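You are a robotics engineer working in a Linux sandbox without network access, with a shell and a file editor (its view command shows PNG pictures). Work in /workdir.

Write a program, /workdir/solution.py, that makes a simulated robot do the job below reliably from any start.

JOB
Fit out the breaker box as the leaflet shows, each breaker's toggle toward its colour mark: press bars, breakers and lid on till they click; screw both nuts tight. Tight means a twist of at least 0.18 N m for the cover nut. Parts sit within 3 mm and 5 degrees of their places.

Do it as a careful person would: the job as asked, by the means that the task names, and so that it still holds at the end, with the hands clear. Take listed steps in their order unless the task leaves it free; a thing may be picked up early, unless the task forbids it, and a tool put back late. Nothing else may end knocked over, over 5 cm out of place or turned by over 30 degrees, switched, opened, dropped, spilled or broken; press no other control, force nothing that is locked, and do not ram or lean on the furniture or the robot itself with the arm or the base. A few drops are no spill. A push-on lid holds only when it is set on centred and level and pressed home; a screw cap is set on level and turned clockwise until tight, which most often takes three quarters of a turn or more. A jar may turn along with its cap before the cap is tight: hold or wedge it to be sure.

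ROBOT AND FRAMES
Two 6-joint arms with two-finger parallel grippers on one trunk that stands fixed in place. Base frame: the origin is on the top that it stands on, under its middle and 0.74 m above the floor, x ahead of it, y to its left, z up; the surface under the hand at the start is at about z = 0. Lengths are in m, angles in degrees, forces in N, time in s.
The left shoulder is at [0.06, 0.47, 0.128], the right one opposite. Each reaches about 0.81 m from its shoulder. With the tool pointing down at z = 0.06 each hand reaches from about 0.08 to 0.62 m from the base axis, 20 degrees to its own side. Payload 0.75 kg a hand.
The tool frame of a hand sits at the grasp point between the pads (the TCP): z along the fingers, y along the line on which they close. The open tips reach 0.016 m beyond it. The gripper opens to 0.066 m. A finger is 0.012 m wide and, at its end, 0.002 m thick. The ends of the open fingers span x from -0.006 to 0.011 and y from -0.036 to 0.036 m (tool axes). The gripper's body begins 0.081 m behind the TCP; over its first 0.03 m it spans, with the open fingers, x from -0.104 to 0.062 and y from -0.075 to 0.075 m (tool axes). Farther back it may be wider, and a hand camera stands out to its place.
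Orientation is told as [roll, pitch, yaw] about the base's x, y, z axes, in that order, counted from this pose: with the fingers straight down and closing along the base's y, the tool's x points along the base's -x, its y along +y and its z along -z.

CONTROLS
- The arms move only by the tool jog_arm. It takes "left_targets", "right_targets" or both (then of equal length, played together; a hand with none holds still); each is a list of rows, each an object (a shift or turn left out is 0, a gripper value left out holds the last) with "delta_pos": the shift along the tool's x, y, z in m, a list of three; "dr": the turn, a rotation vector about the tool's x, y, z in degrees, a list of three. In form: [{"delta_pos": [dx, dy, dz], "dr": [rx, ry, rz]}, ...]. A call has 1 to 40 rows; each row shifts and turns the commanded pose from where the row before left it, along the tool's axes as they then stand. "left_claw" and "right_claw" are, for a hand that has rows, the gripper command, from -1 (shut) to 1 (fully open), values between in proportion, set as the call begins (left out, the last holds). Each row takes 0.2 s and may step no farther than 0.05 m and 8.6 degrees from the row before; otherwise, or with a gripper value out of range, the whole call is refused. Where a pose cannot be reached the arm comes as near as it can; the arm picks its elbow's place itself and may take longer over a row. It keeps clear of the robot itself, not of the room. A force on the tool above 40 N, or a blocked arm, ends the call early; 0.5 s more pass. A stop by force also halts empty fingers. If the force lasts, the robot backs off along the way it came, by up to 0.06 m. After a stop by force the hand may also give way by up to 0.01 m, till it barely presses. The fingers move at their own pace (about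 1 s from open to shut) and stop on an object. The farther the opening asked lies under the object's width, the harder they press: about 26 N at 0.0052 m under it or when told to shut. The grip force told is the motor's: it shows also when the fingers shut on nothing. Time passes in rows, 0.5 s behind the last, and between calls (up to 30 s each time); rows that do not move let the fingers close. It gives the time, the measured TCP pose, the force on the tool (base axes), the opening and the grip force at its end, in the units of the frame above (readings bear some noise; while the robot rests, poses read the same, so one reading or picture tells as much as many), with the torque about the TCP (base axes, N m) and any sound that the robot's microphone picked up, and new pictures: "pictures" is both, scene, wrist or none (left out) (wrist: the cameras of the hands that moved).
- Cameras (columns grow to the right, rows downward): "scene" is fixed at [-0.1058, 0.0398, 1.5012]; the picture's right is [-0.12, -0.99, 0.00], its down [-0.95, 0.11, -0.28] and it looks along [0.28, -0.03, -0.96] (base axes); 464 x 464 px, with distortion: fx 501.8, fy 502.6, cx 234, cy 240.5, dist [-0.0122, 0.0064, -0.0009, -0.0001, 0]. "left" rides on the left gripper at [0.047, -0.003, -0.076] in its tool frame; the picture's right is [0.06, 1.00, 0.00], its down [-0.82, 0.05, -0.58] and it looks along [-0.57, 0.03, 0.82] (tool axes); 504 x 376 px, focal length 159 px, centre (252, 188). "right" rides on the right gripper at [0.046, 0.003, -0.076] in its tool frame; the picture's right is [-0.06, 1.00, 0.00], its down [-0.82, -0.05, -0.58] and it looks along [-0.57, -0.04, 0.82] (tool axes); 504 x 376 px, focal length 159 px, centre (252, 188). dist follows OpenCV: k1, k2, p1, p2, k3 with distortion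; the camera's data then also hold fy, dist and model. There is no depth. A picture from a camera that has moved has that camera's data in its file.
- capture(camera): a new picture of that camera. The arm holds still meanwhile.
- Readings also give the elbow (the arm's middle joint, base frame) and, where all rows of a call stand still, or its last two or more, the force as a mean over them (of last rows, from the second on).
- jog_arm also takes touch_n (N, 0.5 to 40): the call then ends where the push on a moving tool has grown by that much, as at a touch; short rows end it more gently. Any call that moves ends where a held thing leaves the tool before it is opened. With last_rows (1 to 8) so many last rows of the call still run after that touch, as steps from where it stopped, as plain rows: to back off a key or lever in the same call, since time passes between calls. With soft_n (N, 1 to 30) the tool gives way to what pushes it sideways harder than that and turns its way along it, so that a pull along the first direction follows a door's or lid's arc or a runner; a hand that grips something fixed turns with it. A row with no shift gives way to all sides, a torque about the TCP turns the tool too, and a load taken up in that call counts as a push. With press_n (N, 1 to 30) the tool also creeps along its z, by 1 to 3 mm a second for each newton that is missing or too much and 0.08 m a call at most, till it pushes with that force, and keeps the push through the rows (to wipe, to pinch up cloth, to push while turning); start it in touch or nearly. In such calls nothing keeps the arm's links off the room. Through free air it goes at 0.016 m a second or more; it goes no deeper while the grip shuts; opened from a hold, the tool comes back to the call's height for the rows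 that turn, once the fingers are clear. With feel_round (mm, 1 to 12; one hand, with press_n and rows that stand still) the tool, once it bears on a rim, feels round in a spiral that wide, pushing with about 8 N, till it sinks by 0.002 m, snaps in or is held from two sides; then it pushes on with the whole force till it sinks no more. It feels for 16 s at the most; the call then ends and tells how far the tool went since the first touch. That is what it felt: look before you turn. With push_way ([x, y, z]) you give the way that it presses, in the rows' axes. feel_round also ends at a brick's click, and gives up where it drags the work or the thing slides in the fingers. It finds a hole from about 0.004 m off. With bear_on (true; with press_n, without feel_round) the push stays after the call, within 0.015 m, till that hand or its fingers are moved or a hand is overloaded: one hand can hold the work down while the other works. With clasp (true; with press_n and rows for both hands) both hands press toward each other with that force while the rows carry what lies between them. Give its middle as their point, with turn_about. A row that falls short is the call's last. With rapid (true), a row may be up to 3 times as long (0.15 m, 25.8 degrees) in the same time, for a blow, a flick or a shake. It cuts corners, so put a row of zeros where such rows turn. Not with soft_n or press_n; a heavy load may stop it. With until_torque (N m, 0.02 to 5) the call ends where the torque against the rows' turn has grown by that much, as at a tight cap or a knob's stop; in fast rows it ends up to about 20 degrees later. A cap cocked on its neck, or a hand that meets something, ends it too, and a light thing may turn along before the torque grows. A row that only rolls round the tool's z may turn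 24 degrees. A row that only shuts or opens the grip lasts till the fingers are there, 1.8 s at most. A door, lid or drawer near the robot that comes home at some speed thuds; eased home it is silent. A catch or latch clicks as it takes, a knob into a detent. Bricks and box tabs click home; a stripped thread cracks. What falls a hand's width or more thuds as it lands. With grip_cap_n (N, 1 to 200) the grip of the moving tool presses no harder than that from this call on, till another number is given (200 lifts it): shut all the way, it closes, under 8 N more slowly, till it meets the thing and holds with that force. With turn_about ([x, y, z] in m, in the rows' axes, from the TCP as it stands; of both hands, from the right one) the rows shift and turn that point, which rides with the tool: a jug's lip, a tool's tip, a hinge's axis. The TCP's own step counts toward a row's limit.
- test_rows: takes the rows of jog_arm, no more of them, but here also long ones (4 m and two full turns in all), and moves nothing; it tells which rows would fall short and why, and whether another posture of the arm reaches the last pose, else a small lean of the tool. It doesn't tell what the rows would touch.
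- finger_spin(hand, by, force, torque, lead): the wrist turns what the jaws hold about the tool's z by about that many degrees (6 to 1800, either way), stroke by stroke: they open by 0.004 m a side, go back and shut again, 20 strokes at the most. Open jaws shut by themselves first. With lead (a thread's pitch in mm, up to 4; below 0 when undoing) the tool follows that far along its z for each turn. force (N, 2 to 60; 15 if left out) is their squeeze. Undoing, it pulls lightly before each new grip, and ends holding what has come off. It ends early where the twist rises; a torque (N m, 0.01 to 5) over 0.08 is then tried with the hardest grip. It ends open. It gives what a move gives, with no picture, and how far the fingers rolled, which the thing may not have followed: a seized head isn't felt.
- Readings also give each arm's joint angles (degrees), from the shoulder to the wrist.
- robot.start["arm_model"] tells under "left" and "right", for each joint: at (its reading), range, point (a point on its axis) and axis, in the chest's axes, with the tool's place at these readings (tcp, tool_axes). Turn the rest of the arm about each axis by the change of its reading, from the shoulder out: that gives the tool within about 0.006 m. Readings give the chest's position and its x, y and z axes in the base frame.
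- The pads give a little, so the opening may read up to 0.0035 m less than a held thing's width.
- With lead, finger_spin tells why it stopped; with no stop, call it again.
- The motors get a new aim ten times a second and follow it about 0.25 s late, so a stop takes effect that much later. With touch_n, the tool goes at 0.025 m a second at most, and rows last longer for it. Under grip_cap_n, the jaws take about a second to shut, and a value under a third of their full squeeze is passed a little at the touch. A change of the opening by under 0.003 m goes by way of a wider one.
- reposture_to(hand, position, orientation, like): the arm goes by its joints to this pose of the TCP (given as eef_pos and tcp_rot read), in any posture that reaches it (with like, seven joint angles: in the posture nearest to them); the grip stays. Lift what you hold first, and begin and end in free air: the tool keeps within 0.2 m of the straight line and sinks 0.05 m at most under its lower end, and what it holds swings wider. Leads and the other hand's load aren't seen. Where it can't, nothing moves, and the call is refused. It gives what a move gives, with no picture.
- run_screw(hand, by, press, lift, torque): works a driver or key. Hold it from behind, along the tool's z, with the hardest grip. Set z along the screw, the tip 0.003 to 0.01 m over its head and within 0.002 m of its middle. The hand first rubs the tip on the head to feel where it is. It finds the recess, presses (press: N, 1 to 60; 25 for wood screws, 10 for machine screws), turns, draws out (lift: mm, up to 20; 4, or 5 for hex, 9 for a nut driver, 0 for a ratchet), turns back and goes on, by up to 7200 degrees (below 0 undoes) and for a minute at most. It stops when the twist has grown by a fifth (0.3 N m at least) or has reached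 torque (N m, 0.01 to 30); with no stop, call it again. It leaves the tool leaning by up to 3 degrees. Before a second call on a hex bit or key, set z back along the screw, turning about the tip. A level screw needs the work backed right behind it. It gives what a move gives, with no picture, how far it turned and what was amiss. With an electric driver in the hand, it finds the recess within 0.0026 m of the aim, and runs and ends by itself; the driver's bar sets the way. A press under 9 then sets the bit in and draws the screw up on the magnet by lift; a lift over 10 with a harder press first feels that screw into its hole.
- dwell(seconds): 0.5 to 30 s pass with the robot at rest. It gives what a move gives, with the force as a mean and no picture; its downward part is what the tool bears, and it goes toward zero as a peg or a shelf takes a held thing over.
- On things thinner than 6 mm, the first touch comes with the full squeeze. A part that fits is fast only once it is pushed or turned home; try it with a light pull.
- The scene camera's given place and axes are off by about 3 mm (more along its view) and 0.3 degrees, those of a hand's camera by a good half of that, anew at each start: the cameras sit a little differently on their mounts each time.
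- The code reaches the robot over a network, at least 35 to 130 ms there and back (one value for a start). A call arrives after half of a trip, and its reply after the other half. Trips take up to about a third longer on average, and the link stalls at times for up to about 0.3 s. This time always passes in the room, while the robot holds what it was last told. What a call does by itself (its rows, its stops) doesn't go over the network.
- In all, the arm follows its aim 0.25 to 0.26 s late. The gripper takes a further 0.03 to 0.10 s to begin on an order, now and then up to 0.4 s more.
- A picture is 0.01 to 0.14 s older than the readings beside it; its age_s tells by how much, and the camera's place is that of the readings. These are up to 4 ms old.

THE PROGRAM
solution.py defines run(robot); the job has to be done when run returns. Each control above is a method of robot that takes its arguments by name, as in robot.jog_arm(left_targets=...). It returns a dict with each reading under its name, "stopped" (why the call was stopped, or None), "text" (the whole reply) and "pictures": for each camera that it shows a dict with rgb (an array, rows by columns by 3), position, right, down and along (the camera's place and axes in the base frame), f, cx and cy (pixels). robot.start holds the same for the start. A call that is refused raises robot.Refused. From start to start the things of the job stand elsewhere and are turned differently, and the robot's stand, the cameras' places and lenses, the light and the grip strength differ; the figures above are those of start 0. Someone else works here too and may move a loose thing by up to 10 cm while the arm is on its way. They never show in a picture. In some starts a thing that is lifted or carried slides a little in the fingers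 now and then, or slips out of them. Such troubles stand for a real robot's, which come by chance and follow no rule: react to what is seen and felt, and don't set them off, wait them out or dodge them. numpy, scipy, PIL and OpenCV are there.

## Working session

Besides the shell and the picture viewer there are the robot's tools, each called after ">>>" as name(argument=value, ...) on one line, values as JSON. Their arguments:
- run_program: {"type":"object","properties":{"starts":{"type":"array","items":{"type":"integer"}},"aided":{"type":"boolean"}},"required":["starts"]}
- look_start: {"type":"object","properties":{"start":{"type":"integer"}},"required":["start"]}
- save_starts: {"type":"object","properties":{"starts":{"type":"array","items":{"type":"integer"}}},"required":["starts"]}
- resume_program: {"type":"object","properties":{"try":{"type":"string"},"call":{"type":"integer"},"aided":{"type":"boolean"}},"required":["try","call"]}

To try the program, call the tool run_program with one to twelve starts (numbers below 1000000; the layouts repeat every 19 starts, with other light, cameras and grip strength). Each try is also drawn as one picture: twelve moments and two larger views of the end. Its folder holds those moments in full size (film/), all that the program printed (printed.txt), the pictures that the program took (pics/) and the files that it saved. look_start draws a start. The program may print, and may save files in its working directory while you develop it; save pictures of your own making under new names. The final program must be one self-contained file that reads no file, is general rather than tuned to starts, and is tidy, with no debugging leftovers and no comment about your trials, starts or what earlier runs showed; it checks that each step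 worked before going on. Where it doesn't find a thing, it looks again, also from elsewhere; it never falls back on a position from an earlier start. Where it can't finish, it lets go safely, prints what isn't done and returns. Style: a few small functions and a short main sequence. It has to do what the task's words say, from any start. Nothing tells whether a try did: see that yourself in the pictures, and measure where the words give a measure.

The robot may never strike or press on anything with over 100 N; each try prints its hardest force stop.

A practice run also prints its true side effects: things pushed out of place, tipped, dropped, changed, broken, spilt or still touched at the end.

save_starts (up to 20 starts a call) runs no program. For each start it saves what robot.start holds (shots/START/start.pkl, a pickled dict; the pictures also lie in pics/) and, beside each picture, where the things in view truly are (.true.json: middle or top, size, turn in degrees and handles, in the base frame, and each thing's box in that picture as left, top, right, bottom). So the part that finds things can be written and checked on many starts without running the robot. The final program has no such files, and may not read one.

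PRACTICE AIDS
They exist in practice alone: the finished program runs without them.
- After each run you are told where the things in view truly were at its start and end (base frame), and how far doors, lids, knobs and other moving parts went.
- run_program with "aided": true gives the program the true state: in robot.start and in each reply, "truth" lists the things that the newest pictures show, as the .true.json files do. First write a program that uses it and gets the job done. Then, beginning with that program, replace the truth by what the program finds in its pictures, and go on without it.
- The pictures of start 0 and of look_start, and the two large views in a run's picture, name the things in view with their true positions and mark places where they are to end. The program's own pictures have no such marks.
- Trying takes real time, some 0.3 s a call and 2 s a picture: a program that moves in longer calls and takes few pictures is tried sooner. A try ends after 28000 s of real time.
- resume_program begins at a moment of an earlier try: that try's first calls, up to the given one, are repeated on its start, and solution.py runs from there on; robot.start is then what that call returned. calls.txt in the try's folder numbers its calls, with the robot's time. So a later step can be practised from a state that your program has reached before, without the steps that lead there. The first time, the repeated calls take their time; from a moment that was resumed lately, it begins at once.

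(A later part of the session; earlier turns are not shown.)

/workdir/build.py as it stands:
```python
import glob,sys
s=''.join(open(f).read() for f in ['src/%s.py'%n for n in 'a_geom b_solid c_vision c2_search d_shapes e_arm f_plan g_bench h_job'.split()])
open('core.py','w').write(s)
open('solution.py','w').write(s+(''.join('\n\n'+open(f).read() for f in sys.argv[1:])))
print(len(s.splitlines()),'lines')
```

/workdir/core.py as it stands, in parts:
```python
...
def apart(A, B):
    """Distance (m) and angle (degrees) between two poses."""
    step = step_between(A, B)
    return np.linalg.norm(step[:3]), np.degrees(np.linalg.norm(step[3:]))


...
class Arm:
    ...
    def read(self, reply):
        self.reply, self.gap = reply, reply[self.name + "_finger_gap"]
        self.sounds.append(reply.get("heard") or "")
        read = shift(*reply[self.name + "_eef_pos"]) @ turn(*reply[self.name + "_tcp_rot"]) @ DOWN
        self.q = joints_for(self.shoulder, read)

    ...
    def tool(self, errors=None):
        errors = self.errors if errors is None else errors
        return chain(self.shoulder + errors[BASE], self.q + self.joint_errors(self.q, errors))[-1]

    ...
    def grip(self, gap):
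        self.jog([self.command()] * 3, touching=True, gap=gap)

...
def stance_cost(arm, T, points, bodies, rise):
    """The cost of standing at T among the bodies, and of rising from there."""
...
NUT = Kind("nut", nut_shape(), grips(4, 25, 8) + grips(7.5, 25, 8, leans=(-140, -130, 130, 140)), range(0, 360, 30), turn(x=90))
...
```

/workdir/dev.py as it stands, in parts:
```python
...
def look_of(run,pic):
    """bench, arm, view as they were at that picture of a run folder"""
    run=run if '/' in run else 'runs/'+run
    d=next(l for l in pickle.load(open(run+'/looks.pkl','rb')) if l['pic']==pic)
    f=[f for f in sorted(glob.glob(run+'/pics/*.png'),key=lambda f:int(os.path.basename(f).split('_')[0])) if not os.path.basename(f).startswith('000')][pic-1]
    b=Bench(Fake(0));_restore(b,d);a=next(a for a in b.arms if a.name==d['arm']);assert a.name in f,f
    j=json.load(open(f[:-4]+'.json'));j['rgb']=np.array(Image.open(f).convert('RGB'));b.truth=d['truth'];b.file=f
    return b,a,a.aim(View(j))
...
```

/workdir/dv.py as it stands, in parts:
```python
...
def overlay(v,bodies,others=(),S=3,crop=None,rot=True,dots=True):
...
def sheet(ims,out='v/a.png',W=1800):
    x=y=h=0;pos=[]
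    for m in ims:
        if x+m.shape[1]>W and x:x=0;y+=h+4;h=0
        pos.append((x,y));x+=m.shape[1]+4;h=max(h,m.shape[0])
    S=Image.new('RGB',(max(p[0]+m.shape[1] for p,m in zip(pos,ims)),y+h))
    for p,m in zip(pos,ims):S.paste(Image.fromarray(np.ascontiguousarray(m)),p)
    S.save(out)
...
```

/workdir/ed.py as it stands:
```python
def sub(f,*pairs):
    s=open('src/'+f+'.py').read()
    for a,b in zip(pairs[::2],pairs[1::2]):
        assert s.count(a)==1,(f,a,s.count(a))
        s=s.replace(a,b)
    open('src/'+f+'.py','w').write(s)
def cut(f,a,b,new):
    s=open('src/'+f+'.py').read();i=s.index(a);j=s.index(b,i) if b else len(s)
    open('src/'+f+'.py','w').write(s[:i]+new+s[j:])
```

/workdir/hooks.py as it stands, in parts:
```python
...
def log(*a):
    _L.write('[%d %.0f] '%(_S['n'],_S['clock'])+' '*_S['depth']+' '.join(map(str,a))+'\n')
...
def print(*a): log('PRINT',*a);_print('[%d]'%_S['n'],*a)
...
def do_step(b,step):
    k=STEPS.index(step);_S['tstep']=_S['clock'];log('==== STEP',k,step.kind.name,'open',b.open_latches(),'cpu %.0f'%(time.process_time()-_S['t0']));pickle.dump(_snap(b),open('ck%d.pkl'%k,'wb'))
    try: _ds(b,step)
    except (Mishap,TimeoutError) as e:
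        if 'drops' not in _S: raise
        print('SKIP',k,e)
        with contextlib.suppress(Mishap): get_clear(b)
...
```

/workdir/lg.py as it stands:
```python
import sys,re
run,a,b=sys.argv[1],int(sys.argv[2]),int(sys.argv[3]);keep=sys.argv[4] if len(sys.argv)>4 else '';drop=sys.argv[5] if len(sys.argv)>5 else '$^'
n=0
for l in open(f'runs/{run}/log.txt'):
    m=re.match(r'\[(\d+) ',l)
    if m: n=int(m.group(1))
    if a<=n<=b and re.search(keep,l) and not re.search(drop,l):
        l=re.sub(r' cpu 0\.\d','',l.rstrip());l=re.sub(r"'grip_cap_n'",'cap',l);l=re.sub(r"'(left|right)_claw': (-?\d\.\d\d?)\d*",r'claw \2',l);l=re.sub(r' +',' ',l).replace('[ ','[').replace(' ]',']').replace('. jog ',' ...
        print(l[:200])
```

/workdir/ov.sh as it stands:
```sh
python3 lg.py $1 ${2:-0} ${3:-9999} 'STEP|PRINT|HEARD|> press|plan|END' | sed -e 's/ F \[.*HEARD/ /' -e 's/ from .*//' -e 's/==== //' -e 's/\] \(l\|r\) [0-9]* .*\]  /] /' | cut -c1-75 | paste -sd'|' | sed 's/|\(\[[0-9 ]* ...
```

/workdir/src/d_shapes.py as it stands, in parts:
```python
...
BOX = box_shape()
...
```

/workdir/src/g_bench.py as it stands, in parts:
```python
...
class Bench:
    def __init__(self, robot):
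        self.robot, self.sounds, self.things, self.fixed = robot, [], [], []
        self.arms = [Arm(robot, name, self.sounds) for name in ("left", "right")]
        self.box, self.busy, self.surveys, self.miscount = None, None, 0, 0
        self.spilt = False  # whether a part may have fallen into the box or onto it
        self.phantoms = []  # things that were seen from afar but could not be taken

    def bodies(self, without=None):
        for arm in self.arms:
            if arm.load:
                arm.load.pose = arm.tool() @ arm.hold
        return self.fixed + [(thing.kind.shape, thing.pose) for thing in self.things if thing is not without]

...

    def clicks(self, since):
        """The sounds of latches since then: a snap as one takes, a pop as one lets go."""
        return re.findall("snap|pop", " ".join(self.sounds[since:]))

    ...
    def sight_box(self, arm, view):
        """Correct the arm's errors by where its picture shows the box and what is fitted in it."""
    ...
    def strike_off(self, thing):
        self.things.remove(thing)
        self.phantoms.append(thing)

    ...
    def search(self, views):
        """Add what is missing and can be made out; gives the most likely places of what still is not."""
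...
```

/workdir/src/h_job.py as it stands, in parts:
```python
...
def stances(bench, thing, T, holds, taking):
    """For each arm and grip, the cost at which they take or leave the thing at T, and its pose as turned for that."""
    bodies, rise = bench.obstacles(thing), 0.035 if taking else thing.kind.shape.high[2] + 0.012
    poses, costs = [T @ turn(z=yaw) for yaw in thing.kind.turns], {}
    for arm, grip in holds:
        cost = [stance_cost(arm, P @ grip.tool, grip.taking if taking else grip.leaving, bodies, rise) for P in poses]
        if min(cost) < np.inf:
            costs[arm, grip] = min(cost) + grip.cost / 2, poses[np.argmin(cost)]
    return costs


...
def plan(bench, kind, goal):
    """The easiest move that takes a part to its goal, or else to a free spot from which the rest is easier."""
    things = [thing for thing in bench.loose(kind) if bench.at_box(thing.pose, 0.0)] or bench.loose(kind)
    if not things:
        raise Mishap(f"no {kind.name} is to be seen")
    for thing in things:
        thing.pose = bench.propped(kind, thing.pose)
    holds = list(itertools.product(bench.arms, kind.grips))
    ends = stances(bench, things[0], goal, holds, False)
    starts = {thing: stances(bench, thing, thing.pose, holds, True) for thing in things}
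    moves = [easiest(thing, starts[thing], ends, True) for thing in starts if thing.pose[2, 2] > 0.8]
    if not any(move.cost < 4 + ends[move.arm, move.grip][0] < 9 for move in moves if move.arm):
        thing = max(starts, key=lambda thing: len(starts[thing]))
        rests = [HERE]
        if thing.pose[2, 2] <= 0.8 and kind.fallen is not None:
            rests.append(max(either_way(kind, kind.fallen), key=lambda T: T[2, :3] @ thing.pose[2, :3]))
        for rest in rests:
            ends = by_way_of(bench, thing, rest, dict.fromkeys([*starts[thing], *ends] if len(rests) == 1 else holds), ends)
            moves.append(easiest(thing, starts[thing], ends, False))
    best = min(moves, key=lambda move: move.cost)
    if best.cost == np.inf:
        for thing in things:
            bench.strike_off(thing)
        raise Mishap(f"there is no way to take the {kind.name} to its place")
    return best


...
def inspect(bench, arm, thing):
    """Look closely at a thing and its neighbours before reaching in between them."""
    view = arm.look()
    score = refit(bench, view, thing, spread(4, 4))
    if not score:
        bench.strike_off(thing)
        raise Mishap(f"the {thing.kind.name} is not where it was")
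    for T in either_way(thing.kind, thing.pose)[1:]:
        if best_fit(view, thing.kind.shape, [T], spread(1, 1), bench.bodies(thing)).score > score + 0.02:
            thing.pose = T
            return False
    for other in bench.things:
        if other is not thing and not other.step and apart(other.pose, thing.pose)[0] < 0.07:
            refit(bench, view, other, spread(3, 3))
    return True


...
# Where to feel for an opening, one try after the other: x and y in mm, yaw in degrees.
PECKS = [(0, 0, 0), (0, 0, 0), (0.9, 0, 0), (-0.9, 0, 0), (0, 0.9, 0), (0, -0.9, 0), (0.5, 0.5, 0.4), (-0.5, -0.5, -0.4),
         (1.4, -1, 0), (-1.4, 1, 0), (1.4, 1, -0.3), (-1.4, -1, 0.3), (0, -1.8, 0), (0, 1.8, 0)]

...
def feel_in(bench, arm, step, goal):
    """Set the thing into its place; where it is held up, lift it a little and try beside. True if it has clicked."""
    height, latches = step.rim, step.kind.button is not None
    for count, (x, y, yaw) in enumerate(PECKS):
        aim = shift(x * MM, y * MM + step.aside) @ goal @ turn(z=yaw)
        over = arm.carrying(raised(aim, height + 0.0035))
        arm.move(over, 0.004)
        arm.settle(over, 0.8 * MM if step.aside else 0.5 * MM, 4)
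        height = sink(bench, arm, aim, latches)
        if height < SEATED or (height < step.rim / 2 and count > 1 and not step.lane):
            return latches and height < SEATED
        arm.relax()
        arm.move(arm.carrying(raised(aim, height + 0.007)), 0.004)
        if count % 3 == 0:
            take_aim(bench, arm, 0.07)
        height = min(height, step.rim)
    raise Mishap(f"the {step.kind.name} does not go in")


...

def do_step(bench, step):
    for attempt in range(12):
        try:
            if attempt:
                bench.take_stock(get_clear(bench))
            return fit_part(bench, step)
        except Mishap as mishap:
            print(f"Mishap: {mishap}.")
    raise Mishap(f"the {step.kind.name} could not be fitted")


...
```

```bash
cd /workdir; sh ov.sh 027_start71 | tail -3 | cut -c1-600; python3 lg.py 027_start71 555 650 '' 'settle|^\[[0-9 ]*\] r 1 ' | cut -c1-170 | head -100
```

```text
[408 675] STEP 11 cover open 0 cpu 155|[408 675] < plan cover left cost 1.6 lean 15 w 52 final True
[442 734] STEP 12 nut open 0 cpu 165|[442 734] < plan nut left cost 1.0 lean 5 w 25 final True
[515 866] STEP 13 nut open 0 cpu 172|[515 866] < plan nut left cost 3.6 lean 40 w 25 final True|[646 1010] PRINT Mishap: the nut does not go in.|[671 1048] < plan nut left cost 2.9 lean 40 w 25 final True|[799 1191] PRINT Mishap: the nut does not go in.|[820 1228] < plan nut left cost 2.9 lean 40 w 25 final True|[938 1363] PRINT Mishap: the nut does not go in.|[963 1403] < plan nut left cost 2.8 lean 40 w 25 final True|[1093 1550] PRINT Mishap: the nut does not go in.| _run(_Proxy(robot));log('END cpu %.0f'%(time.process_time()-_S['t0']))
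[555 916] l 2 [315 -149 116.8] F [5 -15 1] Tz 0.01 gap 24.8
[556 917] l 1 [314.9 -149 117.1] F [0 0 2] Tz 0.02 gap 24.8
[557 918] l 1 [315 -149.2 115.7] F [-0 3 1] Tz -0.04 gap 24.8
[558 919] l 1 [314.3 -147.8 113.4] F [-1 7 2] Tz -0.04 gap 24.8
[559 920] l 1 [314.9 -149.5 114.7] F [0 -2 2] Tz 0.04 gap 24.8
[560 921] l 6 [315.4 -150.4 113.2] F [1 -4 11] Tz 0.01 gap 24.8
[561 923] l 3 [315.3 -149.9 113.1] F [2 -3 12] Tz -0.07 gap 24.8
[561 923] < sink h 10.5 off [1 -1.3 10.5] [-0.7 -0.2 0.2]
[562 923] l 1 [315.1 -149.9 113.2] F [3 -4 8] Tz 0.01 gap 24.8
[563 924] l 2 [313.6 -146.8 114.1] F [-0 1 -4] Tz 0.02 gap 24.8
[563 924] > take_aim
[564 924] look pic 128 left [310.1 -146.8 119.1] yaw 120.2 tilt 39.0
[564 924] sight True 0.49 n756 [-0.2 -0.3 0.6] [-0.1 -0 -0]
[564 924] < check_hold m0.07 slid 0.0 far 0.49 | true-est [4.1 -3.4 -2.2] yaw 162 tilt 1
[565 926] l 1 [314.8 -147.4 113.7] F [5 -13 0] Tz 0.02 gap 24.8
[566 927] l 1 [315.4 -148.8 114.4] F [-1 3 -2] Tz -0.02 gap 24.8
[567 928] l 1 [315.8 -147.8 113.3] F [5 -14 3] Tz 0.05 gap 24.8
[568 930] l 6 [316.5 -148 113.3] F [-0 3 5] Tz -0.02 gap 24.8
[569 931] l 3 [316 -147.6 113.4] F [-3 10 5] Tz 0.01 gap 24.8
[569 931] < sink h 11.3 off [0.5 -0 11.3] [-0.2 -0.1 -0.1]
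[570 932] l 1 [315.7 -147.8 113.5] F [-4 12 -1] Tz -0.02 gap 24.8
[571 933] l 2 [315.6 -149.2 122.9] F [-1 2 -4] Tz -0.02 gap 24.8
[572 934] l 3 [316.6 -149.5 118] F [-0 -2 3] Tz 0.04 gap 24.8
[573 935] l 1 [316.2 -148.8 113.6] F [-0 4 2] Tz -0.03 gap 24.8
[574 936] l 1 [316 -150.1 113.4] F [-4 8 -1] Tz 0.01 gap 24.8
[575 936] l 1 [314.5 -150.3 113.9] F [2 -4 -0] Tz 0.03 gap 24.8
[576 937] l 1 [314.7 -150 113.5] F [4 -14 2] Tz 0.04 gap 24.8
[577 939] l 6 [315.7 -151.8 113.3] F [-1 1 5] Tz 0.02 gap 24.8
[578 940] l 3 [315.9 -150.5 113.4] F [-2 7 9] Tz -0.06 gap 24.8
[578 940] < sink h 11.0 off [0.4 -1.1 11] [-0.5 -0.3 -0.1]
[579 941] l 1 [315.9 -150.6 113.5] F [-4 11 1] Tz -0.04 gap 24.8
[580 942] l 2 [315.8 -150.1 120.1] F [-4 6 -4] Tz -0.05 gap 24.8
[581 943] l 2 [317 -147.6 113.3] F [6 -15 2] Tz 0.05 gap 24.8
[582 944] l 1 [317 -147.5 113.5] F [2 -5 1] Tz 0.04 gap 24.8
[583 944] l 1 [316.4 -148.3 113.8] F [-2 5 -1] Tz 0.03 gap 24.8
[584 946] l 6 [315.3 -150.2 113.4] F [-2 5 6] Tz -0.03 gap 24.8
[585 948] l 3 [315.5 -150 113.2] F [2 -8 15] Tz 0.03 gap 24.8
[585 948] < sink h 10.7 off [-0.5 -2.1 10.7] [-0.9 -0.1 -0.1]
[586 948] l 1 [315.4 -150.2 113.3] F [2 -6 8] Tz 0.03 gap 24.8
[587 949] l 2 [315.3 -148.3 118.1] F [-4 9 -3] Tz -0.01 gap 24.8
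[587 949] > take_aim
[588 949] look pic 129 left [311.5 -148.4 123.1] yaw 120.1 tilt 39.4
[588 949] sight True 0.52 n703 [0.1 -0.1 0.5] [-0.1 0 0.1]
[588 949] < check_hold m0.07 slid 0.0 far 0.47 | true-est [4.3 -3 -2.2] yaw 162 tilt 2
[589 951] l 2 [314.5 -149 113.5] F [-0 -2 4] Tz 0.02 gap 24.8
[590 952] l 1 [315.1 -149.6 113.4] F [-2 4 2] Tz 0.06 gap 24.8
[591 954] l 6 [316.5 -151.9 113.4] F [2 -8 12] Tz 0.02 gap 24.8
[592 955] l 3 [316.4 -151.7 113.4] F [-0 1 9] Tz -0.01 gap 24.8
[592 955] < sink h 11.3 off [1.7 -2.8 11.3] [-1.2 -0.8 -0.2]
[593 956] l 1 [316.5 -151.9 113.6] F [-1 -0 2] Tz 0.04 gap 24.8
[594 957] l 2 [314.8 -149.2 116.7] F [-2 8 -3] Tz -0.03 gap 24.8
[595 958] l 1 [317.8 -152.1 114.6] F [-5 12 -2] Tz -0.05 gap 24.8
[596 959] l 1 [317.6 -150 113.4] F [6 -14 1] Tz 0.03 gap 24.8
[597 959] l 1 [317.4 -149.1 113.3] F [6 -15 1] Tz 0.01 gap 24.8
[598 960] l 1 [316.1 -150.1 114.1] F [-4 8 -2] Tz 0.02 gap 24.8
[599 961] l 1 [316.5 -150 115.3] F [-3 10 -2] Tz -0.01 gap 24.8
[600 963] l 6 [317.5 -149.8 113.4] F [-4 9 4] Tz -0.01 gap 24.8
[601 964] l 3 [317.6 -150 113.3] F [-4 12 5] Tz -0.01 gap 24.8
[601 964] < sink h 10.9 off [0.6 -0.2 10.9] [-0.2 -0 -0]
[602 965] l 1 [317.4 -149.8 113.3] F [-4 9 2] Tz -0.02 gap 24.8
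[603 966] l 2 [316.4 -151.3 124.2] F [-2 4 -4] Tz -0.04 gap 24.8
[604 967] l 3 [315.1 -149.7 113.5] F [6 -15 0] Tz 0.04 gap 24.8
[605 968] l 1 [313.6 -148.4 113.2] F [5 -14 -0] Tz 0.02 gap 24.8
[606 969] l 1 [313.3 -147.5 113.4] F [4 -10 -1] Tz -0.03 gap 24.8
[607 970] l 1 [315.5 -147.3 113.8] F [-1 2 0] Tz 0.07 gap 24.8
[608 970] l 1 [315.3 -148 114.6] F [-1 2 -0] Tz 0.04 gap 24.8
[609 972] l 6 [315.4 -148.6 113.1] F [2 -5 9] Tz 0.08 gap 24.8
[610 974] l 3 [314.9 -148.2 113.1] F [1 0 6] Tz 0.01 gap 24.8
[610 974] < sink h 10.5 off [0.8 -0.6 10.5] [-0.8 -0.2 -0]
[611 974] l 1 [314.4 -148.4 113.1] F [3 -3 3] Tz 0.04 gap 24.8
[612 975] l 2 [313.5 -146.8 114.9] F [-3 6 -1] Tz -0.02 gap 24.8
[612 975] > take_aim
[613 975] look pic 130 left [309.8 -146.7 120] yaw 120.2 tilt 39.5
[613 975] sight True 0.48 n741 [-0.1 -0.3 0.6] [-0.1 -0 0]
[613 975] < check_hold m0.07 slid 0.0 far 0.47 | true-est [4.2 -3.4 -2] yaw 162 tilt 2
[614 977] l 1 [317.3 -147.1 120.7] F [-6 12 -3] Tz -0.01 gap 24.8
[615 978] l 1 [317.1 -145.4 115.1] F [1 -2 2] Tz 0.02 gap 24.8
[616 979] l 1 [316.9 -146.1 113.2] F [-4 12 1] Tz -0.04 gap 24.8
[617 980] l 1 [317.2 -148.2 113.4] F [-4 12 -0] Tz -0.03 gap 24.8
[618 980] l 1 [316.3 -147.2 113.3] F [-2 5 -0] Tz -0.04 gap 24.8
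[619 982] l 6 [317.2 -150.4 113.1] F [2 -3 7] Tz 0.02 gap 24.8
[620 983] l 3 [317.6 -150.8 112.8] F [-1 3 11] Tz -0.01 gap 24.8
[620 983] < sink h 10.6 off [0.7 -3.4 10.6] [-1 -0.3 0.1]
[621 984] l 1 [318 -151.9 113.2] F [-4 12 3] Tz -0.04 gap 24.8
[622 985] l 2 [316.4 -148.3 112.8] F [-2 0 -4] Tz -0.02 gap 24.8
[623 986] l 1 [314.6 -148.4 112.9] F [5 -15 0] Tz 0.03 gap 24.8
[624 987] l 1 [313.9 -151.5 113.5] F [-4 13 -2] Tz -0.02 gap 24.8
[625 988] l 1 [313.6 -151.3 113.1] F [2 -9 -2] Tz -0.03 gap 24.8
[626 989] l 1 [314.9 -149.5 113.1] F [5 -15 0] Tz 0.01 gap 24.8
[627 990] l 6 [315.4 -150.4 113] F [3 -6 11] Tz 0.04 gap 24.8
[628 992] l 3 [315.4 -149.8 113] F [-3 11 6] Tz -0.01 gap 24.8
[628 992] < sink h 10.5 off [1.2 -0.2 10.5] [-0.8 -0.2 0.2]
[629 992] l 1 [315.3 -150 113] F [1 -5 6] Tz 0.06 gap 24.8
[630 994] l 2 [313.9 -148.9 118.3] F [-4 12 -2] Tz -0.01 gap 24.8
[631 994] l 2 [316.4 -151.4 116.3] F [-6 13 -1] Tz 0.01 gap 24.8
[632 995] l 1 [315.9 -150.8 114] F [1 -4 2] Tz 0.01 gap 24.8
[633 997] l 6 [316.4 -151.7 112.9] F [4 -10 5] Tz 0.06 gap 24.8
[634 998] l 3 [316.5 -151.5 112.9] F [-5 12 4] Tz 0.0 gap 24.8
[634 998] < sink h 10.3 off [0.7 -1 10.3] [-0.4 -0.1 0.1]
[635 999] l 1 [316.5 -151.8 112.9] F [1 -5 5] Tz 0.0 gap 24.8
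```

```bash
cd /workdir && python3 lg.py 027_start71 440 556 'STEP|plan|refit|sight|check_hold|look|sink' | cut -c1-170; cat > t79.py <<'E'
from dev import *
ims=[]
for pic in (125,126,127,128):
    b,a,v=look_of('027_start71',pic);b.sight_box(a,v)
    bs=b.bodies()
    ims.append(overlay(v,[(BOX,b.box)]+[(t.kind.shape,t.pose) for t in b.things if t.step or t is a.load],[],2,(100,60,420,330)))
sheet(ims,W=1300)
E
python3 t79.py
```

```text
[441 734] > look_at_seat
[442 734] look pic 114 left [311.8 -25.5 147.3] yaw 90.2 tilt 16.2
[442 734] < look_at_seat 0.77 [-0.5 0 -0.6] [0.1 -0 0.2] | true-est [2.8 -1.6 0.2] yaw -180 tilt 0
[442 734] ==== STEP 12 nut open 0 cpu 165
[442 734] < plan nut left cost 1.0 lean 5 w 25 final True from [427.4 98.2 10.8] yaw 90.2 tilt 6.1 to [312.4 100.6 86.6] yaw -90.1 tilt 0.0 cpu 1.2
[444 740] look pic 115 left [419.7 98.5 84.5] yaw 0.7 tilt 4.0
[444 740] refit nut 0.28 (0.28) [0.2 1.5 0.6] [-4.4 4.1 -0.4] | true-est [1.4 -0.7 -2.1] yaw -95 tilt 0
[448 744] look pic 116 left [424.5 98.7 50.5] yaw -0.2 tilt 5.3
[448 744] refit nut 0.32 (0.32) [0 0.2 -0.1] [-0 0 -0.1] | true-est [1.4 -0.9 -2] yaw -95 tilt 0
[452 749] look pic 117 left [423.5 100.2 71] yaw -0.6 tilt 5.6
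[452 749] < check_hold m-0.05 slid 0.9 far 0.42 | true-est [1.1 -0.5 -0.5] yaw -95 tilt 1
[454 756] look pic 118 left [314.7 101.6 134.3] yaw 179.8 tilt 6.3
[454 756] sight True 0.59 n1305 [0.7 0.8 0.2] [0.1 -0.1 -0.2]
[454 756] < check_hold m0.04 slid 0.0 far 0.44 | true-est [3 -1.2 -0] yaw 86 tilt 1
[458 760] look pic 119 left [314.5 101.3 119] yaw -179.9 tilt 6.3
[458 760] sight True 0.58 n1172 [-0.4 -0.2 -0.1] [0 0 -0.1]
[458 760] < check_hold m0.12 slid 0.0 far 0.44 | true-est [2.2 -0.9 -0.4] yaw 86 tilt 1
[464 768] < sink h 0.5 off [-0.7 0.4 0.5] [-0.1 0.2 0.1]
[468 776] > look_at_seat
[469 776] look pic 120 left [314.2 99.9 137.2] yaw -78.1 tilt 0.2
[469 776] sight True 0.65 n793 [0.3 0.5 0.3] [-0 0 -0]
[469 776] < look_at_seat 0.51 [0.2 0.4 0.1] [-0.6 0 0] | true-est [2.6 -0.6 -0.2] yaw 86 tilt 0
[514 866] > look_at_seat
[515 866] look pic 121 left [313 99.5 140.3] yaw -77.9 tilt 0.7
[515 866] sight True 0.65 n813 [0.8 -1 0.3] [-0.1 -0.1 0.1]
[515 866] < look_at_seat 0.53 [0.1 0.3 -5.7] [-0.5 0.1 0] | true-est [1.6 0.4 -6.2] yaw 68 tilt 0
[515 866] ==== STEP 13 nut open 0 cpu 172
[515 866] < plan nut left cost 3.6 lean 40 w 25 final True from [542.3 96.7 9.3] yaw -119.8 tilt 2.3 to [312.1 -149.4 86.6] yaw -150.1 tilt 0.0
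[517 873] look pic 122 left [539.6 98.5 85.5] yaw 150.4 tilt 37.7
[517 873] refit nut 0.46 (0.38) [-0.8 3.5 1.6] [-1.3 2.2 0.9] | true-est [1.8 -0.2 -1.4] yaw -166 tilt 0
[520 876] look pic 123 left [540.2 102.1 57.1] yaw 153.2 tilt 36.4
[520 876] refit nut 0.40 (0.36) [-0.3 0.7 1.1] [0.1 -0 0.1] | true-est [2.1 -0.8 -2.5] yaw -166 tilt 0
[525 882] look pic 124 left [538.8 102.8 80] yaw 152.3 tilt 36.3
[525 882] < check_hold m-0.05 slid 2.0 far 0.62 | true-est [3.6 -1.4 -2.5] yaw -166 tilt 2
[527 886] look pic 125 left [311.2 -148.2 139.2] yaw 119.8 tilt 39.5
[527 886] sight True 0.64 n535 [0.5 -1 2.1] [-0.3 -0 0.1]
[527 886] < check_hold m0.04 slid 0.0 far 0.49 | true-est [4.1 -3.3 -1.7] yaw 162 tilt 3
[530 889] look pic 126 left [312.7 -147.6 123.9] yaw 120.1 tilt 39.1
[530 889] sight True 0.50 n706 [0 -0.1 -0.5] [0 0 0]
[530 889] < check_hold m0.12 slid 0.0 far 0.51 | true-est [4.2 -2.8 -1.9] yaw 162 tilt 3
[536 896] < sink h 11.0 off [0.4 -1.3 11] [-0.7 -0.3 0.4]
[539 898] look pic 127 left [311.2 -150.1 127.1] yaw 120.3 tilt 39.4
[539 898] sight True 0.54 n656 [0.2 0.3 0.8] [-0.1 -0.1 0]
[539 898] < check_hold m0.07 slid 0.0 far 0.47 | true-est [4.5 -2.6 -1.4] yaw 163 tilt 2
[543 904] < sink h 11.1 off [1.1 -1 11.1] [-0.6 -0.2 -0.2]
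[552 914] < sink h 11.0 off [0.5 -2.8 11] [-0.8 -0.3 -0.1]
```

View /workdir/v/a.png

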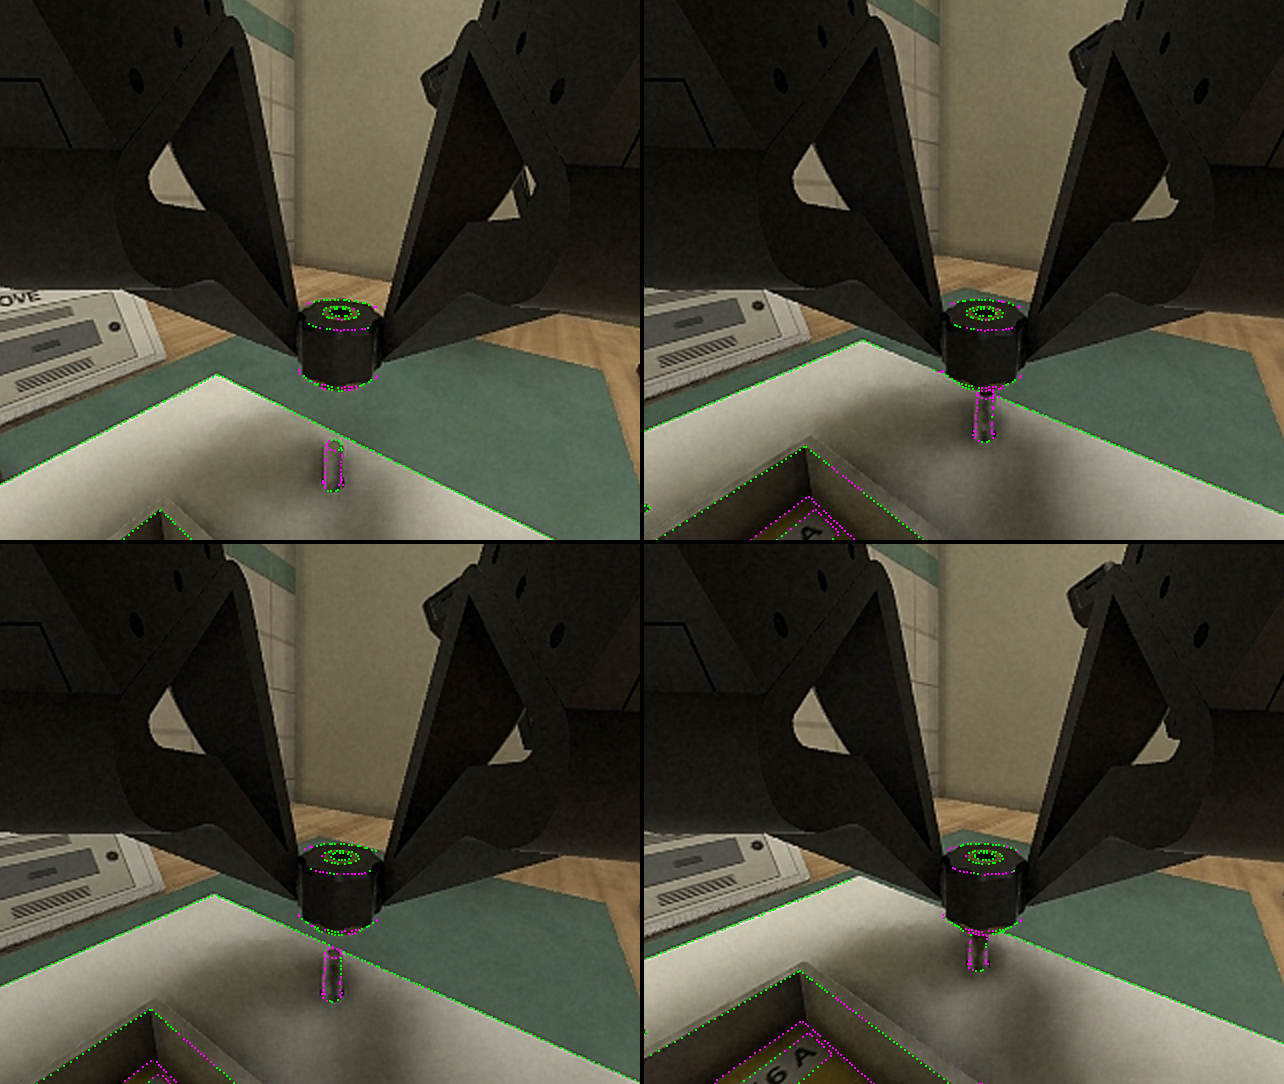

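```bash
cd /workdir && cat > t80.py <<'E'
import glob,re,collections
import numpy as np
D=collections.defaultdict(list)
for run in sorted(glob.glob('runs/02[2-9]_start*')+glob.glob('runs/03*_start*')):
    try: L=open(run+'/log.txt').read().split('\n')
    except: continue
    cur=None
    for l in L:
        m=re.search(r'< plan (.*) (left|right) cost ([\d.]+) lean (\d+) w (\d+) final (\w+)',l)
        if m: plan=m.groups()
        if '> insert' in l: cur=0
        if cur is not None and '< sink' in l: cur+=1
        if cur is not None and ('< insert' in l or '!! insert' in l):
            name=plan[0].split()[-1]
            if 'does not go in' in l or '< insert' in l: D[name,int(plan[3])//10*10].append((cur,run[5:]))
            cur=None
for k in sorted(D):
    a=np.array([x[0] for x in D[k]]);print(k,len(a),'mean %.1f'%a.mean(),'max',a.max(),[x for x in D[k] if x[0]>5])
E
python3 t80.py
```

```text
('bar', 0) 53 mean 1.4 max 4 []
('bar', 10) 26 mean 1.1 max 3 []
('bar', 20) 11 mean 1.3 max 3 []
('bar', 30) 6 mean 1.5 max 4 []
('block', 0) 8 mean 1.2 max 2 []
('block', 10) 6 mean 1.0 max 1 []
('block', 20) 17 mean 1.0 max 1 []
('block', 30) 16 mean 1.1 max 2 []
('block', 40) 1 mean 1.0 max 1 []
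('breaker', 10) 257 mean 1.1 max 4 []
('breaker', 20) 71 mean 1.1 max 5 []
('breaker', 30) 7 mean 1.4 max 3 []
('comb', 0) 6 mean 1.0 max 1 []
('comb', 10) 11 mean 1.0 max 1 []
('comb', 20) 27 mean 1.1 max 3 []
('comb', 30) 1 mean 1.0 max 1 []
('cover', 0) 33 mean 1.0 max 1 []
('cover', 10) 7 mean 1.0 max 1 []
('cover', 20) 5 mean 1.0 max 1 []
('lid', 0) 35 mean 1.9 max 11 [(11, '027_start74')]
('lid', 10) 3 mean 2.0 max 4 []
('lid', 20) 5 mean 2.6 max 3 []
('nut', 0) 64 mean 1.1 max 3 []
('nut', 10) 15 mean 1.0 max 1 []
('nut', 20) 4 mean 1.5 max 3 []
('nut', 30) 3 mean 1.3 max 2 []
('nut', 40) 6 mean 10.7 max 14 [(6, '027_start69'), (14, '027_start71'), (14, '027_start71'), (14, '027_start71'), (14, '027_start71')]
('nut', 50) 1 mean 1.0 max 1 []
```

```bash
cd /workdir && python3 lg.py 027_start74 640 760 'STEP|plan|refit|sight|check_hold|look|sink|HEARD' | cut -c1-170; for r in runs/02[5-7]_start*; do echo -n "${r#runs/} "; awk '/STEP 14/{f=1} f&&/< sink/{sub(/.*< sink /,"");gsub(/ +/," ");gsub(/\[ /,"[");sub(/\] \[.*/,"]");printf "%s | ",$0}' $r/log.txt; echo; done | cut -c1-200
```

```text
[641 1115] look pic 132 left [310.9 74.3 129.5] yaw 89.6 tilt 0.4
[641 1115] sight True 0.65 n1572 [0.1 0.1 0] [0 -0 -0]
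[641 1115] < check_hold m0.12 slid 0.0 far 0.50 | true-est [2 -5.4 -1.1] yaw 0 tilt 1
[646 1122] < sink h 4.2 off [0.2 -1.6 4.2] [-0.7 -0.4 0.1]
[649 1124] look pic 133 left [311.5 73 123.2] yaw 89.7 tilt 0.1
[649 1124] sight True 0.63 n1648 [0.1 -0.2 0.1] [-0 -0 -0]
[649 1124] < check_hold m0.07 slid 1.9 far 0.44 | true-est [1.5 -6.8 -1.2] yaw 0 tilt 3
[652 1129] < sink h 4.6 off [0.2 -0.3 4.6] [-0.5 -0.2 -0.1]
[659 1136] < sink h 4.8 off [-0.4 0.2 4.8] [-0.4 -0.3 0.1]
[668 1144] < sink h 4.5 off [0.7 -1 4.5] [-0.4 -0.5 0.1]
[671 1146] look pic 134 left [310.7 71 125.1] yaw 89.9 tilt 2.5
[671 1146] sight True 0.66 n1697 [-0.1 0.4 -0.1] [0 -0 0]
[671 1146] < check_hold m0.07 slid 0.8 far 0.48 | true-est [2.3 -7.1 -1.4] yaw 0 tilt 3
[675 1152] < sink h 4.6 off [-0.7 -0.7 4.6] [-0.5 0.1 -0]
[682 1159] < sink h 4.2 off [0.2 -0.8 4.2] [-0.4 -0.2 0]
[691 1167] < sink h 4.5 off [-0.1 -0.7 4.5] [-0.4 -0.4 -0.2]
[694 1169] look pic 135 left [311.7 73.7 124.8] yaw 90.3 tilt 4.9
[694 1169] sight True 0.64 n1676 [-0.1 0.5 0.2] [0 -0 0]
[694 1169] < check_hold m0.07 slid 1.0 far 0.47 | true-est [2.5 -6.5 -0.8] yaw 0 tilt 3
[702 1179] < sink h 3.9 off [1 1.6 3.9] [-0.2 -0.3 0.1]
[711 1188] < sink h 4.6 off [-0.7 -1.4 4.6] [-0.6 -0.3 -0.1]
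[720 1196] < sink h 4.8 off [0.9 -0.4 4.8] [-0.5 -0.4 -0.1]
[723 1198] look pic 136 left [310.5 76 124.9] yaw 90.6 tilt 7.5
[723 1198] sight True 0.63 n1716 [-0.1 0.5 0.1] [0 -0 -0]
[723 1198] < check_hold m0.07 slid 1.1 far 0.52 | true-est [2.7 -6.2 -0.4] yaw 0 tilt 3
[731 1207] l 3 [312.1 70.8 118.5] F [-2 2 22] Tz -0.04 gap 10.9 HEARD snap
[731 1207] < sink h 0.0 off [-1.3 0.8 0.3] [0.2 0.3 -0.1]
025_start41 h 0.0 off [-0.3 -0.4 0.3] | 
025_start43 h 0.0 off [0.1 -0.4 0.5] | 
025_start44 h 2.4 off [-0.2 -1. 0.7] | h 2.4 off [0. -0.1 1.4] | h 7.4 off [1.5 -0.7 7.4] | h 0.0 off [0. -0.4 0.4] | 
025_start45 h 2.4 off [0.2 -0.3 1. ] | h 0.0 off [0.1 -0.1 0.6] | 
025_start46 h 2.4 off [-0.4 -0.4 1.1] | h 0.0 off [-0.7 -0.9 0.4] | 
025_start47 h 2.4 off [-0.3 -0.4 1.2] | h 0.0 off [-0.3 -0.6 0.4] | 
025_start48 h 2.4 off [-0. -0.1 0.8] | h 2.4 off [0.1 -0.2 0.7] | h 0.0 off [-1.4 -0.7 -0.3] | 
025_start49 h 2.4 off [0. -0.1 1.2] | h 0.0 off [-0.3 -0.4 0.6] | 
025_start50 
025_start51 h 0.0 off [0.2 -0.7 0.1] | 
026_start46 h 0.0 off [-0.3 0.1 0.2] | 
026_start50 h 2.4 off [-0. 0.2 0.8] | h 0.0 off [-0.3 0.2 0.5] | 
026_start54 h 0.0 off [-0.5 -1.6 -0.3] | 
026_start55 
026_start56 h 0.0 off [-0.2 -0.3 0.1] | 
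026_start57 h 0.0 off [-0.2 -0.4 0.7] | 
026_start58 h 2.4 off [0.1 1. 0.7] | h 2.4 off [0.5 0.3 0.7] | h 0.0 off [-0.7 0.9 -0.4] | 
026_start59 h 0.0 off [-0.3 -1.4 0.3] | 
026_start60 h 2.4 off [0.4 -1.3 1. ] | h 0.0 off [-0.3 -0.4 0.3] | 
026_start61 h 2.4 off [-0. 0.2 1.2] | h 2.4 off [0.1 -0.1 0.7] | h 0.0 off [-1.1 0.3 -0.1] | 
026_start62 h 2.4 off [-0.3 0. 1.2] | h 0.0 off [-0.1 -0.3 0.1] | 
026_start63 h 0.0 off [0.3 -0.6 0.2] | 
027_start55 h 2.4 off [0.1 -0.7 1.3] | h 0.0 off [0.2 -1. -0.3] | 
027_start64 h 0.0 off [0.2 0.1 0.4] | 
027_start65 h 2.4 off [-0.2 -0.2 1.4] | h 0.0 off [-0.3 -0.8 0.1] | 
027_start66 h 0.0 off [0.2 0.5 0.3] | 
027_start67 h 0.0 off [-0.3 -0.9 -0.4] | 
027_start68 h 2.4 off [-0. -0.4 1.3] | h 0.0 off [-0.1 0.1 0.2] | 
027_start69 h 0.0 off [0.2 -0.1 0.7] | 
027_start70 h 2.4 off [-0.4 0.2 1.5] | h 2.4 off [0.2 -0.6 1.4] | h 0.0 off [-1. -0.4 0.1] | 
027_start71 
027_start72 h 0.0 off [0.1 1.6 0.3] | 
027_start74 h 4.2 off [0.2 -1.6 4.2] | h 4.6 off [0.2 -0.3 4.6] | h 4.8 off [-0.4 0.2 4.8] | h 4.5 off [0.7 -1. 4.5] | h 4.6 off [-0.7 -0.7 4.6] | h 4.2 off [0.2 -0.8 4.2] | h 4.5 off [-0.1 -0.7 4.5] 
027_start93 h 0.0 off [0.1 -0.2 0.1] | 
```

```bash
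cd /workdir && python3 lg.py 027_start74 440 642 'STEP|plan|refit lid|check_hold|< look_at' | cut -c1-170 | tail -22; for r in runs/02[67]_start*; do echo -n "${r#runs/} "; awk '/STEP 11/{c=1} c==1&&/< look_at_seat/{s=$0;sub(/.*true-est/,"",s);gsub(/ +/," ",s);printf "cover %s | ",s;c=2} /STEP 14/{f=1} f==1&&/m0.12/{sub(/.*true-est/,"");gsub(/ +/," ");printf "lid %s",$0;f=2}' $r/log.txt; echo; done | cut -c1-200
```

```text
[466 810] ==== STEP 12 nut open 0 cpu 207
[466 810] < plan nut left cost 1.0 lean 5 w 25 final True from [241.8 276 9.4] yaw 179.5 tilt 1.9 to [311.4 203.9 86.6] yaw -120.1 tilt 0.0 cpu 1.4
[476 824] < check_hold m-0.05 slid 0.5 far 0.50 | true-est [3.3 -4.3 0.6] yaw 67 tilt 1
[478 828] < check_hold m0.04 slid 0.0 far 0.49 | true-est [1.8 -3.5 0.8] yaw 126 tilt 1
[482 831] < check_hold m0.12 slid 0.0 far 0.47 | true-est [1.8 -4.5 0.3] yaw 126 tilt 1
[490 846] < look_at_seat 0.54 [0.4 -0 -0.1] [-0.8 0.3 -0.1] | true-est [2.6 -4.9 -0.2] yaw 127 tilt 0
[535 934] < look_at_seat 0.58 [0.5 0.7 -7.5] [-0.3 -0.5 -0.1] | true-est [2.6 -2.9 -6.2] yaw 112 tilt 0
[535 934] ==== STEP 13 nut open 0 cpu 213
[535 934] < plan nut right cost 0.8 lean 5 w 25 final True from [212.6 -230.3 9.8] yaw -0.0 tilt 3.5 to [311 -46.1 86.6] yaw -120.1 tilt 0.0
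[546 954] < check_hold m-0.05 slid 0.3 far 0.48 | true-est [3.7 -5.3 0.8] yaw -146 tilt 1
[548 959] < check_hold m0.04 slid 0.0 far 0.41 | true-est [2.8 -2.3 -0.2] yaw 93 tilt 2
[552 962] < check_hold m0.12 slid 0.0 far 0.42 | true-est [2.8 -2.6 -0.3] yaw 93 tilt 1
[560 971] < check_hold m0.07 slid 0.0 far 0.42 | true-est [2.8 -2.3 -0.9] yaw 93 tilt 1
[568 988] < look_at_seat 0.48 [0.3 -0.1 -0.2] [1.1 -0.4 0] | true-est [3 -2.9 -0.2] yaw 92 tilt 0 cpu 1.0
[624 1086] < look_at_seat 0.56 [0.4 -0.5 -5.7] [0.2 -0.4 -0] | true-est [2 -3.9 -6.2] yaw 78 tilt 0 cpu 1.1
[624 1086] ==== STEP 14 lid open 0 cpu 221
[624 1086] < plan lid left cost 0.4 lean 0 w 12 final True from [369.4 291.4 9.4] yaw -90.0 tilt 0.7 to [311.2 78.9 87.9] yaw 179.9 tilt 0.0
[627 1098] refit lid 0.38 (0.38) [3 -0.8 -0.9] [-0.6 0 -0.2] | true-est [1.6 -3.6 1.2] yaw 90 tilt 0
[630 1100] refit lid 0.42 (0.42) [-0.3 -0.1 0.4] [-0 0.2 0] | true-est [1.9 -3.6 0.8] yaw 90 tilt 0
[635 1106] < check_hold m-0.05 slid 0.8 far 0.42 | true-est [3.3 -3.9 -0.9] yaw 91 tilt 0
[637 1111] < check_hold m0.04 slid 0.0 far 0.66 | true-est [2 -5.5 -1.1] yaw 0 tilt 1
[641 1115] < check_hold m0.12 slid 0.0 far 0.50 | true-est [2 -5.4 -1.1] yaw 0 tilt 1
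026_start46 cover  [ -6.7 -10.8 0.2] yaw -180 tilt 0 cpu 0.4 | lid  [ -8.7 -11.8 -0.5] yaw 0 tilt 0 cpu 0.4
026_start50 cover  [-7. -1.9 0.2] yaw -180 tilt 0 cpu 0.3 | lid  [-8.5 -3.1 -0.7] yaw 0 tilt 0 cpu 0.4
026_start54 cover  [3.6 1.5 0.2] yaw -180 tilt 0 cpu 0.5 | lid  [ 1.5 4.7 -0.6] yaw -180 tilt 1 cpu 0.4
026_start55 
026_start56 cover  [-0.8 3.9 0.2] yaw 0 tilt 0 cpu 0.4 | lid  [-3.7 4.7 -0.4] yaw 0 tilt 0 cpu 0.4
026_start57 cover  [ 4.8 -3.1 0.2] yaw 0 tilt 0 cpu 0.4 | lid  [ 4.4 -3.4 -0.3] yaw 0 tilt 0 cpu 0.4
026_start58 cover  [-1.2 0.3 0.2] yaw -180 tilt 0 cpu 0.3 | lid  [-2.7 -0.7 -0.1] yaw -180 tilt 1 cpu 0.4
026_start59 cover  [ 3. -4.5 0.2] yaw -180 tilt 0 cpu 0.4 | lid  [ 0.8 -4. -0.5] yaw 0 tilt 0 cpu 0.4
026_start60 cover  [ 2. -8.2 0.2] yaw -180 tilt 0 cpu 0.4 | lid  [ 1. -7.1 -0.5] yaw 0 tilt 0 cpu 0.5
026_start61 cover  [ 0.4 -2.5 0.2] yaw 0 tilt 0 cpu 0.4 | lid  [-0.9 -1. -0.9] yaw -180 tilt 0 cpu 0.4
026_start62 cover  [5.7 0.6 0.2] yaw 0 tilt 0 cpu 0.4 | lid  [ 4.5 2.9 -1. ] yaw 0 tilt 0 cpu 0.5
026_start63 cover  [-0.3 -0.4 0.2] yaw -180 tilt 0 cpu 0.4 | lid  [-0.6 -0.9 -0.7] yaw 0 tilt 0 cpu 0.4
027_start55 cover  [ -0.8 -10.1 0.2] yaw 0 tilt 0 cpu 0.3 | lid  [-2.6 -7.2 -0.9] yaw 0 tilt 0 cpu 0.3
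027_start64 cover  [-3.7 -5.5 0.2] yaw 0 tilt 0 cpu 0.3 | lid  [-5. -5.2 -0.4] yaw -180 tilt 0 cpu 0.3
027_start65 cover  [ 1.1 15.2 0.2] yaw -180 tilt 0 cpu 0.3 | lid  [-1. 13.7 -0.3] yaw 0 tilt 0 cpu 0.3
027_start66 cover  [-4. 3.1 0.2] yaw 0 tilt 0 cpu 0.3 | lid  [-5.4 3.5 -0.6] yaw 0 tilt 0 cpu 0.3
027_start67 cover  [-2.1 -7.4 0.2] yaw -180 tilt 0 cpu 0.3 | lid  [-5.7 -6.7 -0.3] yaw 0 tilt 0 cpu 0.4
027_start68 cover  [ 0.1 -1.6 0.2] yaw 0 tilt 0 cpu 0.3 | lid  [-2.9 -1.5 -1. ] yaw 0 tilt 0 cpu 0.4
027_start69 cover  [ 1.5 -5.4 0.2] yaw -180 tilt 0 cpu 0.4 | lid  [ 0.1 -3.9 -1.2] yaw 0 tilt 1 cpu 0.3
027_start70 cover  [2. 4.9 0.2] yaw -180 tilt 0 cpu 0.4 | lid  [ 0.9 5.6 -0.6] yaw 0 tilt 0 cpu 0.4
027_start71 cover  [ 2.8 -1.6 0.2] yaw -180 tilt 0 cpu 0.4 | 
027_start72 cover  [ 12.1 -12.9 0.2] yaw -180 tilt 0 cpu 0.4 | lid  [ 12.7 -15. -1. ] yaw 0 tilt 0 cpu 0.3
027_start74 cover  [ 2.8 -3.9 0.2] yaw 0 tilt 0 cpu 0.4 | lid  [ 2. -5.4 -1.1] yaw 0 tilt 1 cpu 0.4
027_start93 cover  [1.9 3.7 0.2] yaw 0 tilt 0 cpu 0.2 | lid  [ 0.2 4.3 -1.3] yaw 0 tilt 0 cpu 0.4
```

```bash
cd /workdir && cat > /tmp/e2.py <<'E'
exec(open('ed.py').read())
sub('g_bench','''        self.phantoms = []  # things that were seen from afar but could not be taken
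''','''        self.phantoms = []  # things that were seen from afar but could not be taken
        self.setbacks = []  # tool poses at which the present step has gone wrong
''','''    def clicks(self, since):''','''    def reluctance(self, T):
        """The cost of trying again in the way that has just failed."""
        return sum(5 * np.exp(-(apart(T, P)[1] / 25) ** 2) for P in self.setbacks if np.linalg.norm((T - P)[:2, 3]) < 0.025)

    def clicks(self, since):''')
sub('h_job','''        cost = [stance_cost(arm, P @ grip.tool, grip.taking if taking else grip.leaving, bodies, rise) for P in poses]
''','''        points = grip.taking if taking else grip.leaving
        cost = [stance_cost(arm, P @ grip.tool, points, bodies, rise) + bench.reluctance(P @ grip.tool) for P in poses]
''','''    ends = stances(bench, things[0], goal, holds, False)
''','''    upright = [(arm, grip) for arm, grip in holds if grip.tool[2, 2] < -0.85]  # from the side, a nut's place is hard to judge
    ends = stances(bench, things[0], goal, upright if kind is NUT else holds, False)
''','''    if not score:
        bench.strike_off(thing)
''','''    if not score:
        bench.strike_off(thing)
        bench.setbacks.append(arm.tool())
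''','''        height = min(height, step.rim)
    raise''','''        height = min(height, step.rim)
    bench.setbacks.append(arm.tool())
    raise''','''def do_step(bench, step):
''','''def do_step(bench, step):
    bench.setbacks.clear()
''','''PECKS = [(0, 0, 0), (0, 0, 0), (0.9, 0, 0), (-0.9, 0, 0), (0, 0.9, 0), (0, -0.9, 0), (0.5, 0.5, 0.4), (-0.5, -0.5, -0.4),
         (1.4, -1, 0), (-1.4, 1, 0), (1.4, 1, -0.3), (-1.4, -1, 0.3), (0, -1.8, 0), (0, 1.8, 0)]''',
'''PECKS = [(0, 0, 0), (0, 0, 0), (0.9, 0, 0), (-0.9, 0, 0), (0, 1, 0), (0, -1, 0), (0.3, 2, 0.4), (-0.3, -2, -0.4),
         (1.5, -1, 0), (-1.5, 1, 0), (1.5, 1, -0.3), (-1.5, -1, 0.3), (0, -2.8, 0), (0, 2.8, 0)]''')
E
python3 /tmp/e2.py && python3 build.py hooks.py && cat t31.py | head -60
```

```text
1629 lines
exec(open('dev.py').read())
for n in map(int,sys.argv[1:]):
    t0=time.time();b=Bench(Fake(n));tr=truth_of(n);c=[t for t in tr if t['name']=='busbar comb'][0]['centre'];fixed_for(b,shift(c[0]-.195,c[1],.009))
    b.things=[Thing(NAMES[t['name']],tpose(t)) for t in tr if t['name'] in NAMES];o=[];worst=[]
    def sim(arm,T,tag):
        P=b.route(arm,T);pts=hand_points(arm.gap)
        if arm.load: pts=np.r_[pts,place(arm.hold,arm.load.kind.points)]
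        room=min(clearance(np.r_[place(p,pts),elbow_points(arm,p)],b.bodies(arm.load)) for p in P);aw=max(awkwardness(arm,p) for p in P)
        if room<.004 or aw==np.inf: worst.append('%s room %.0f aw %.0f h %.2f'%(tag,room*1e3,aw,max(p[2,3] for p in P)))
        arm.q=arm.joints(T)
    for a in b.arms: a.q=a.joints(parking_pose(a))
    for st in STEPS:
        goal=b.box@st.seat
        try:
            for k in range(4):
                m=plan(b,st.kind,goal);a=m.arm;lean=np.degrees(np.arccos(-m.grip.tool[2,2]))
                o.append('%s:%s%.0f/%.1f%s'%(st.kind.name[:3],a.name[0],lean,m.cost,'' if m.final else '(via %.2f %.2f)'%tuple(m.end[:2,3])))
                for x in b.arms:
                    if x is not a: sim(x,parking_pose(x),'park')
                a.gap=m.grip.opening;sim(a,a.within_reach(raised(m.start@m.grip.tool,.05)),st.kind.name+' to');a.gap=m.grip.width
                a.load,a.hold=m.thing,inv(m.grip.tool);sim(a,raised(m.end@m.grip.tool,st.kind.shape.high[2]+.012 if m.final else .03),st.kind.name+' carry');a.load=None;m.thing.pose=m.end
                if m.final: m.thing.step=st;break
        except Mishap as e: o.append('!!'+str(e))
    print(n,' '.join(o),'%.0fs'%(time.time()-t0),worst,flush=True)
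```

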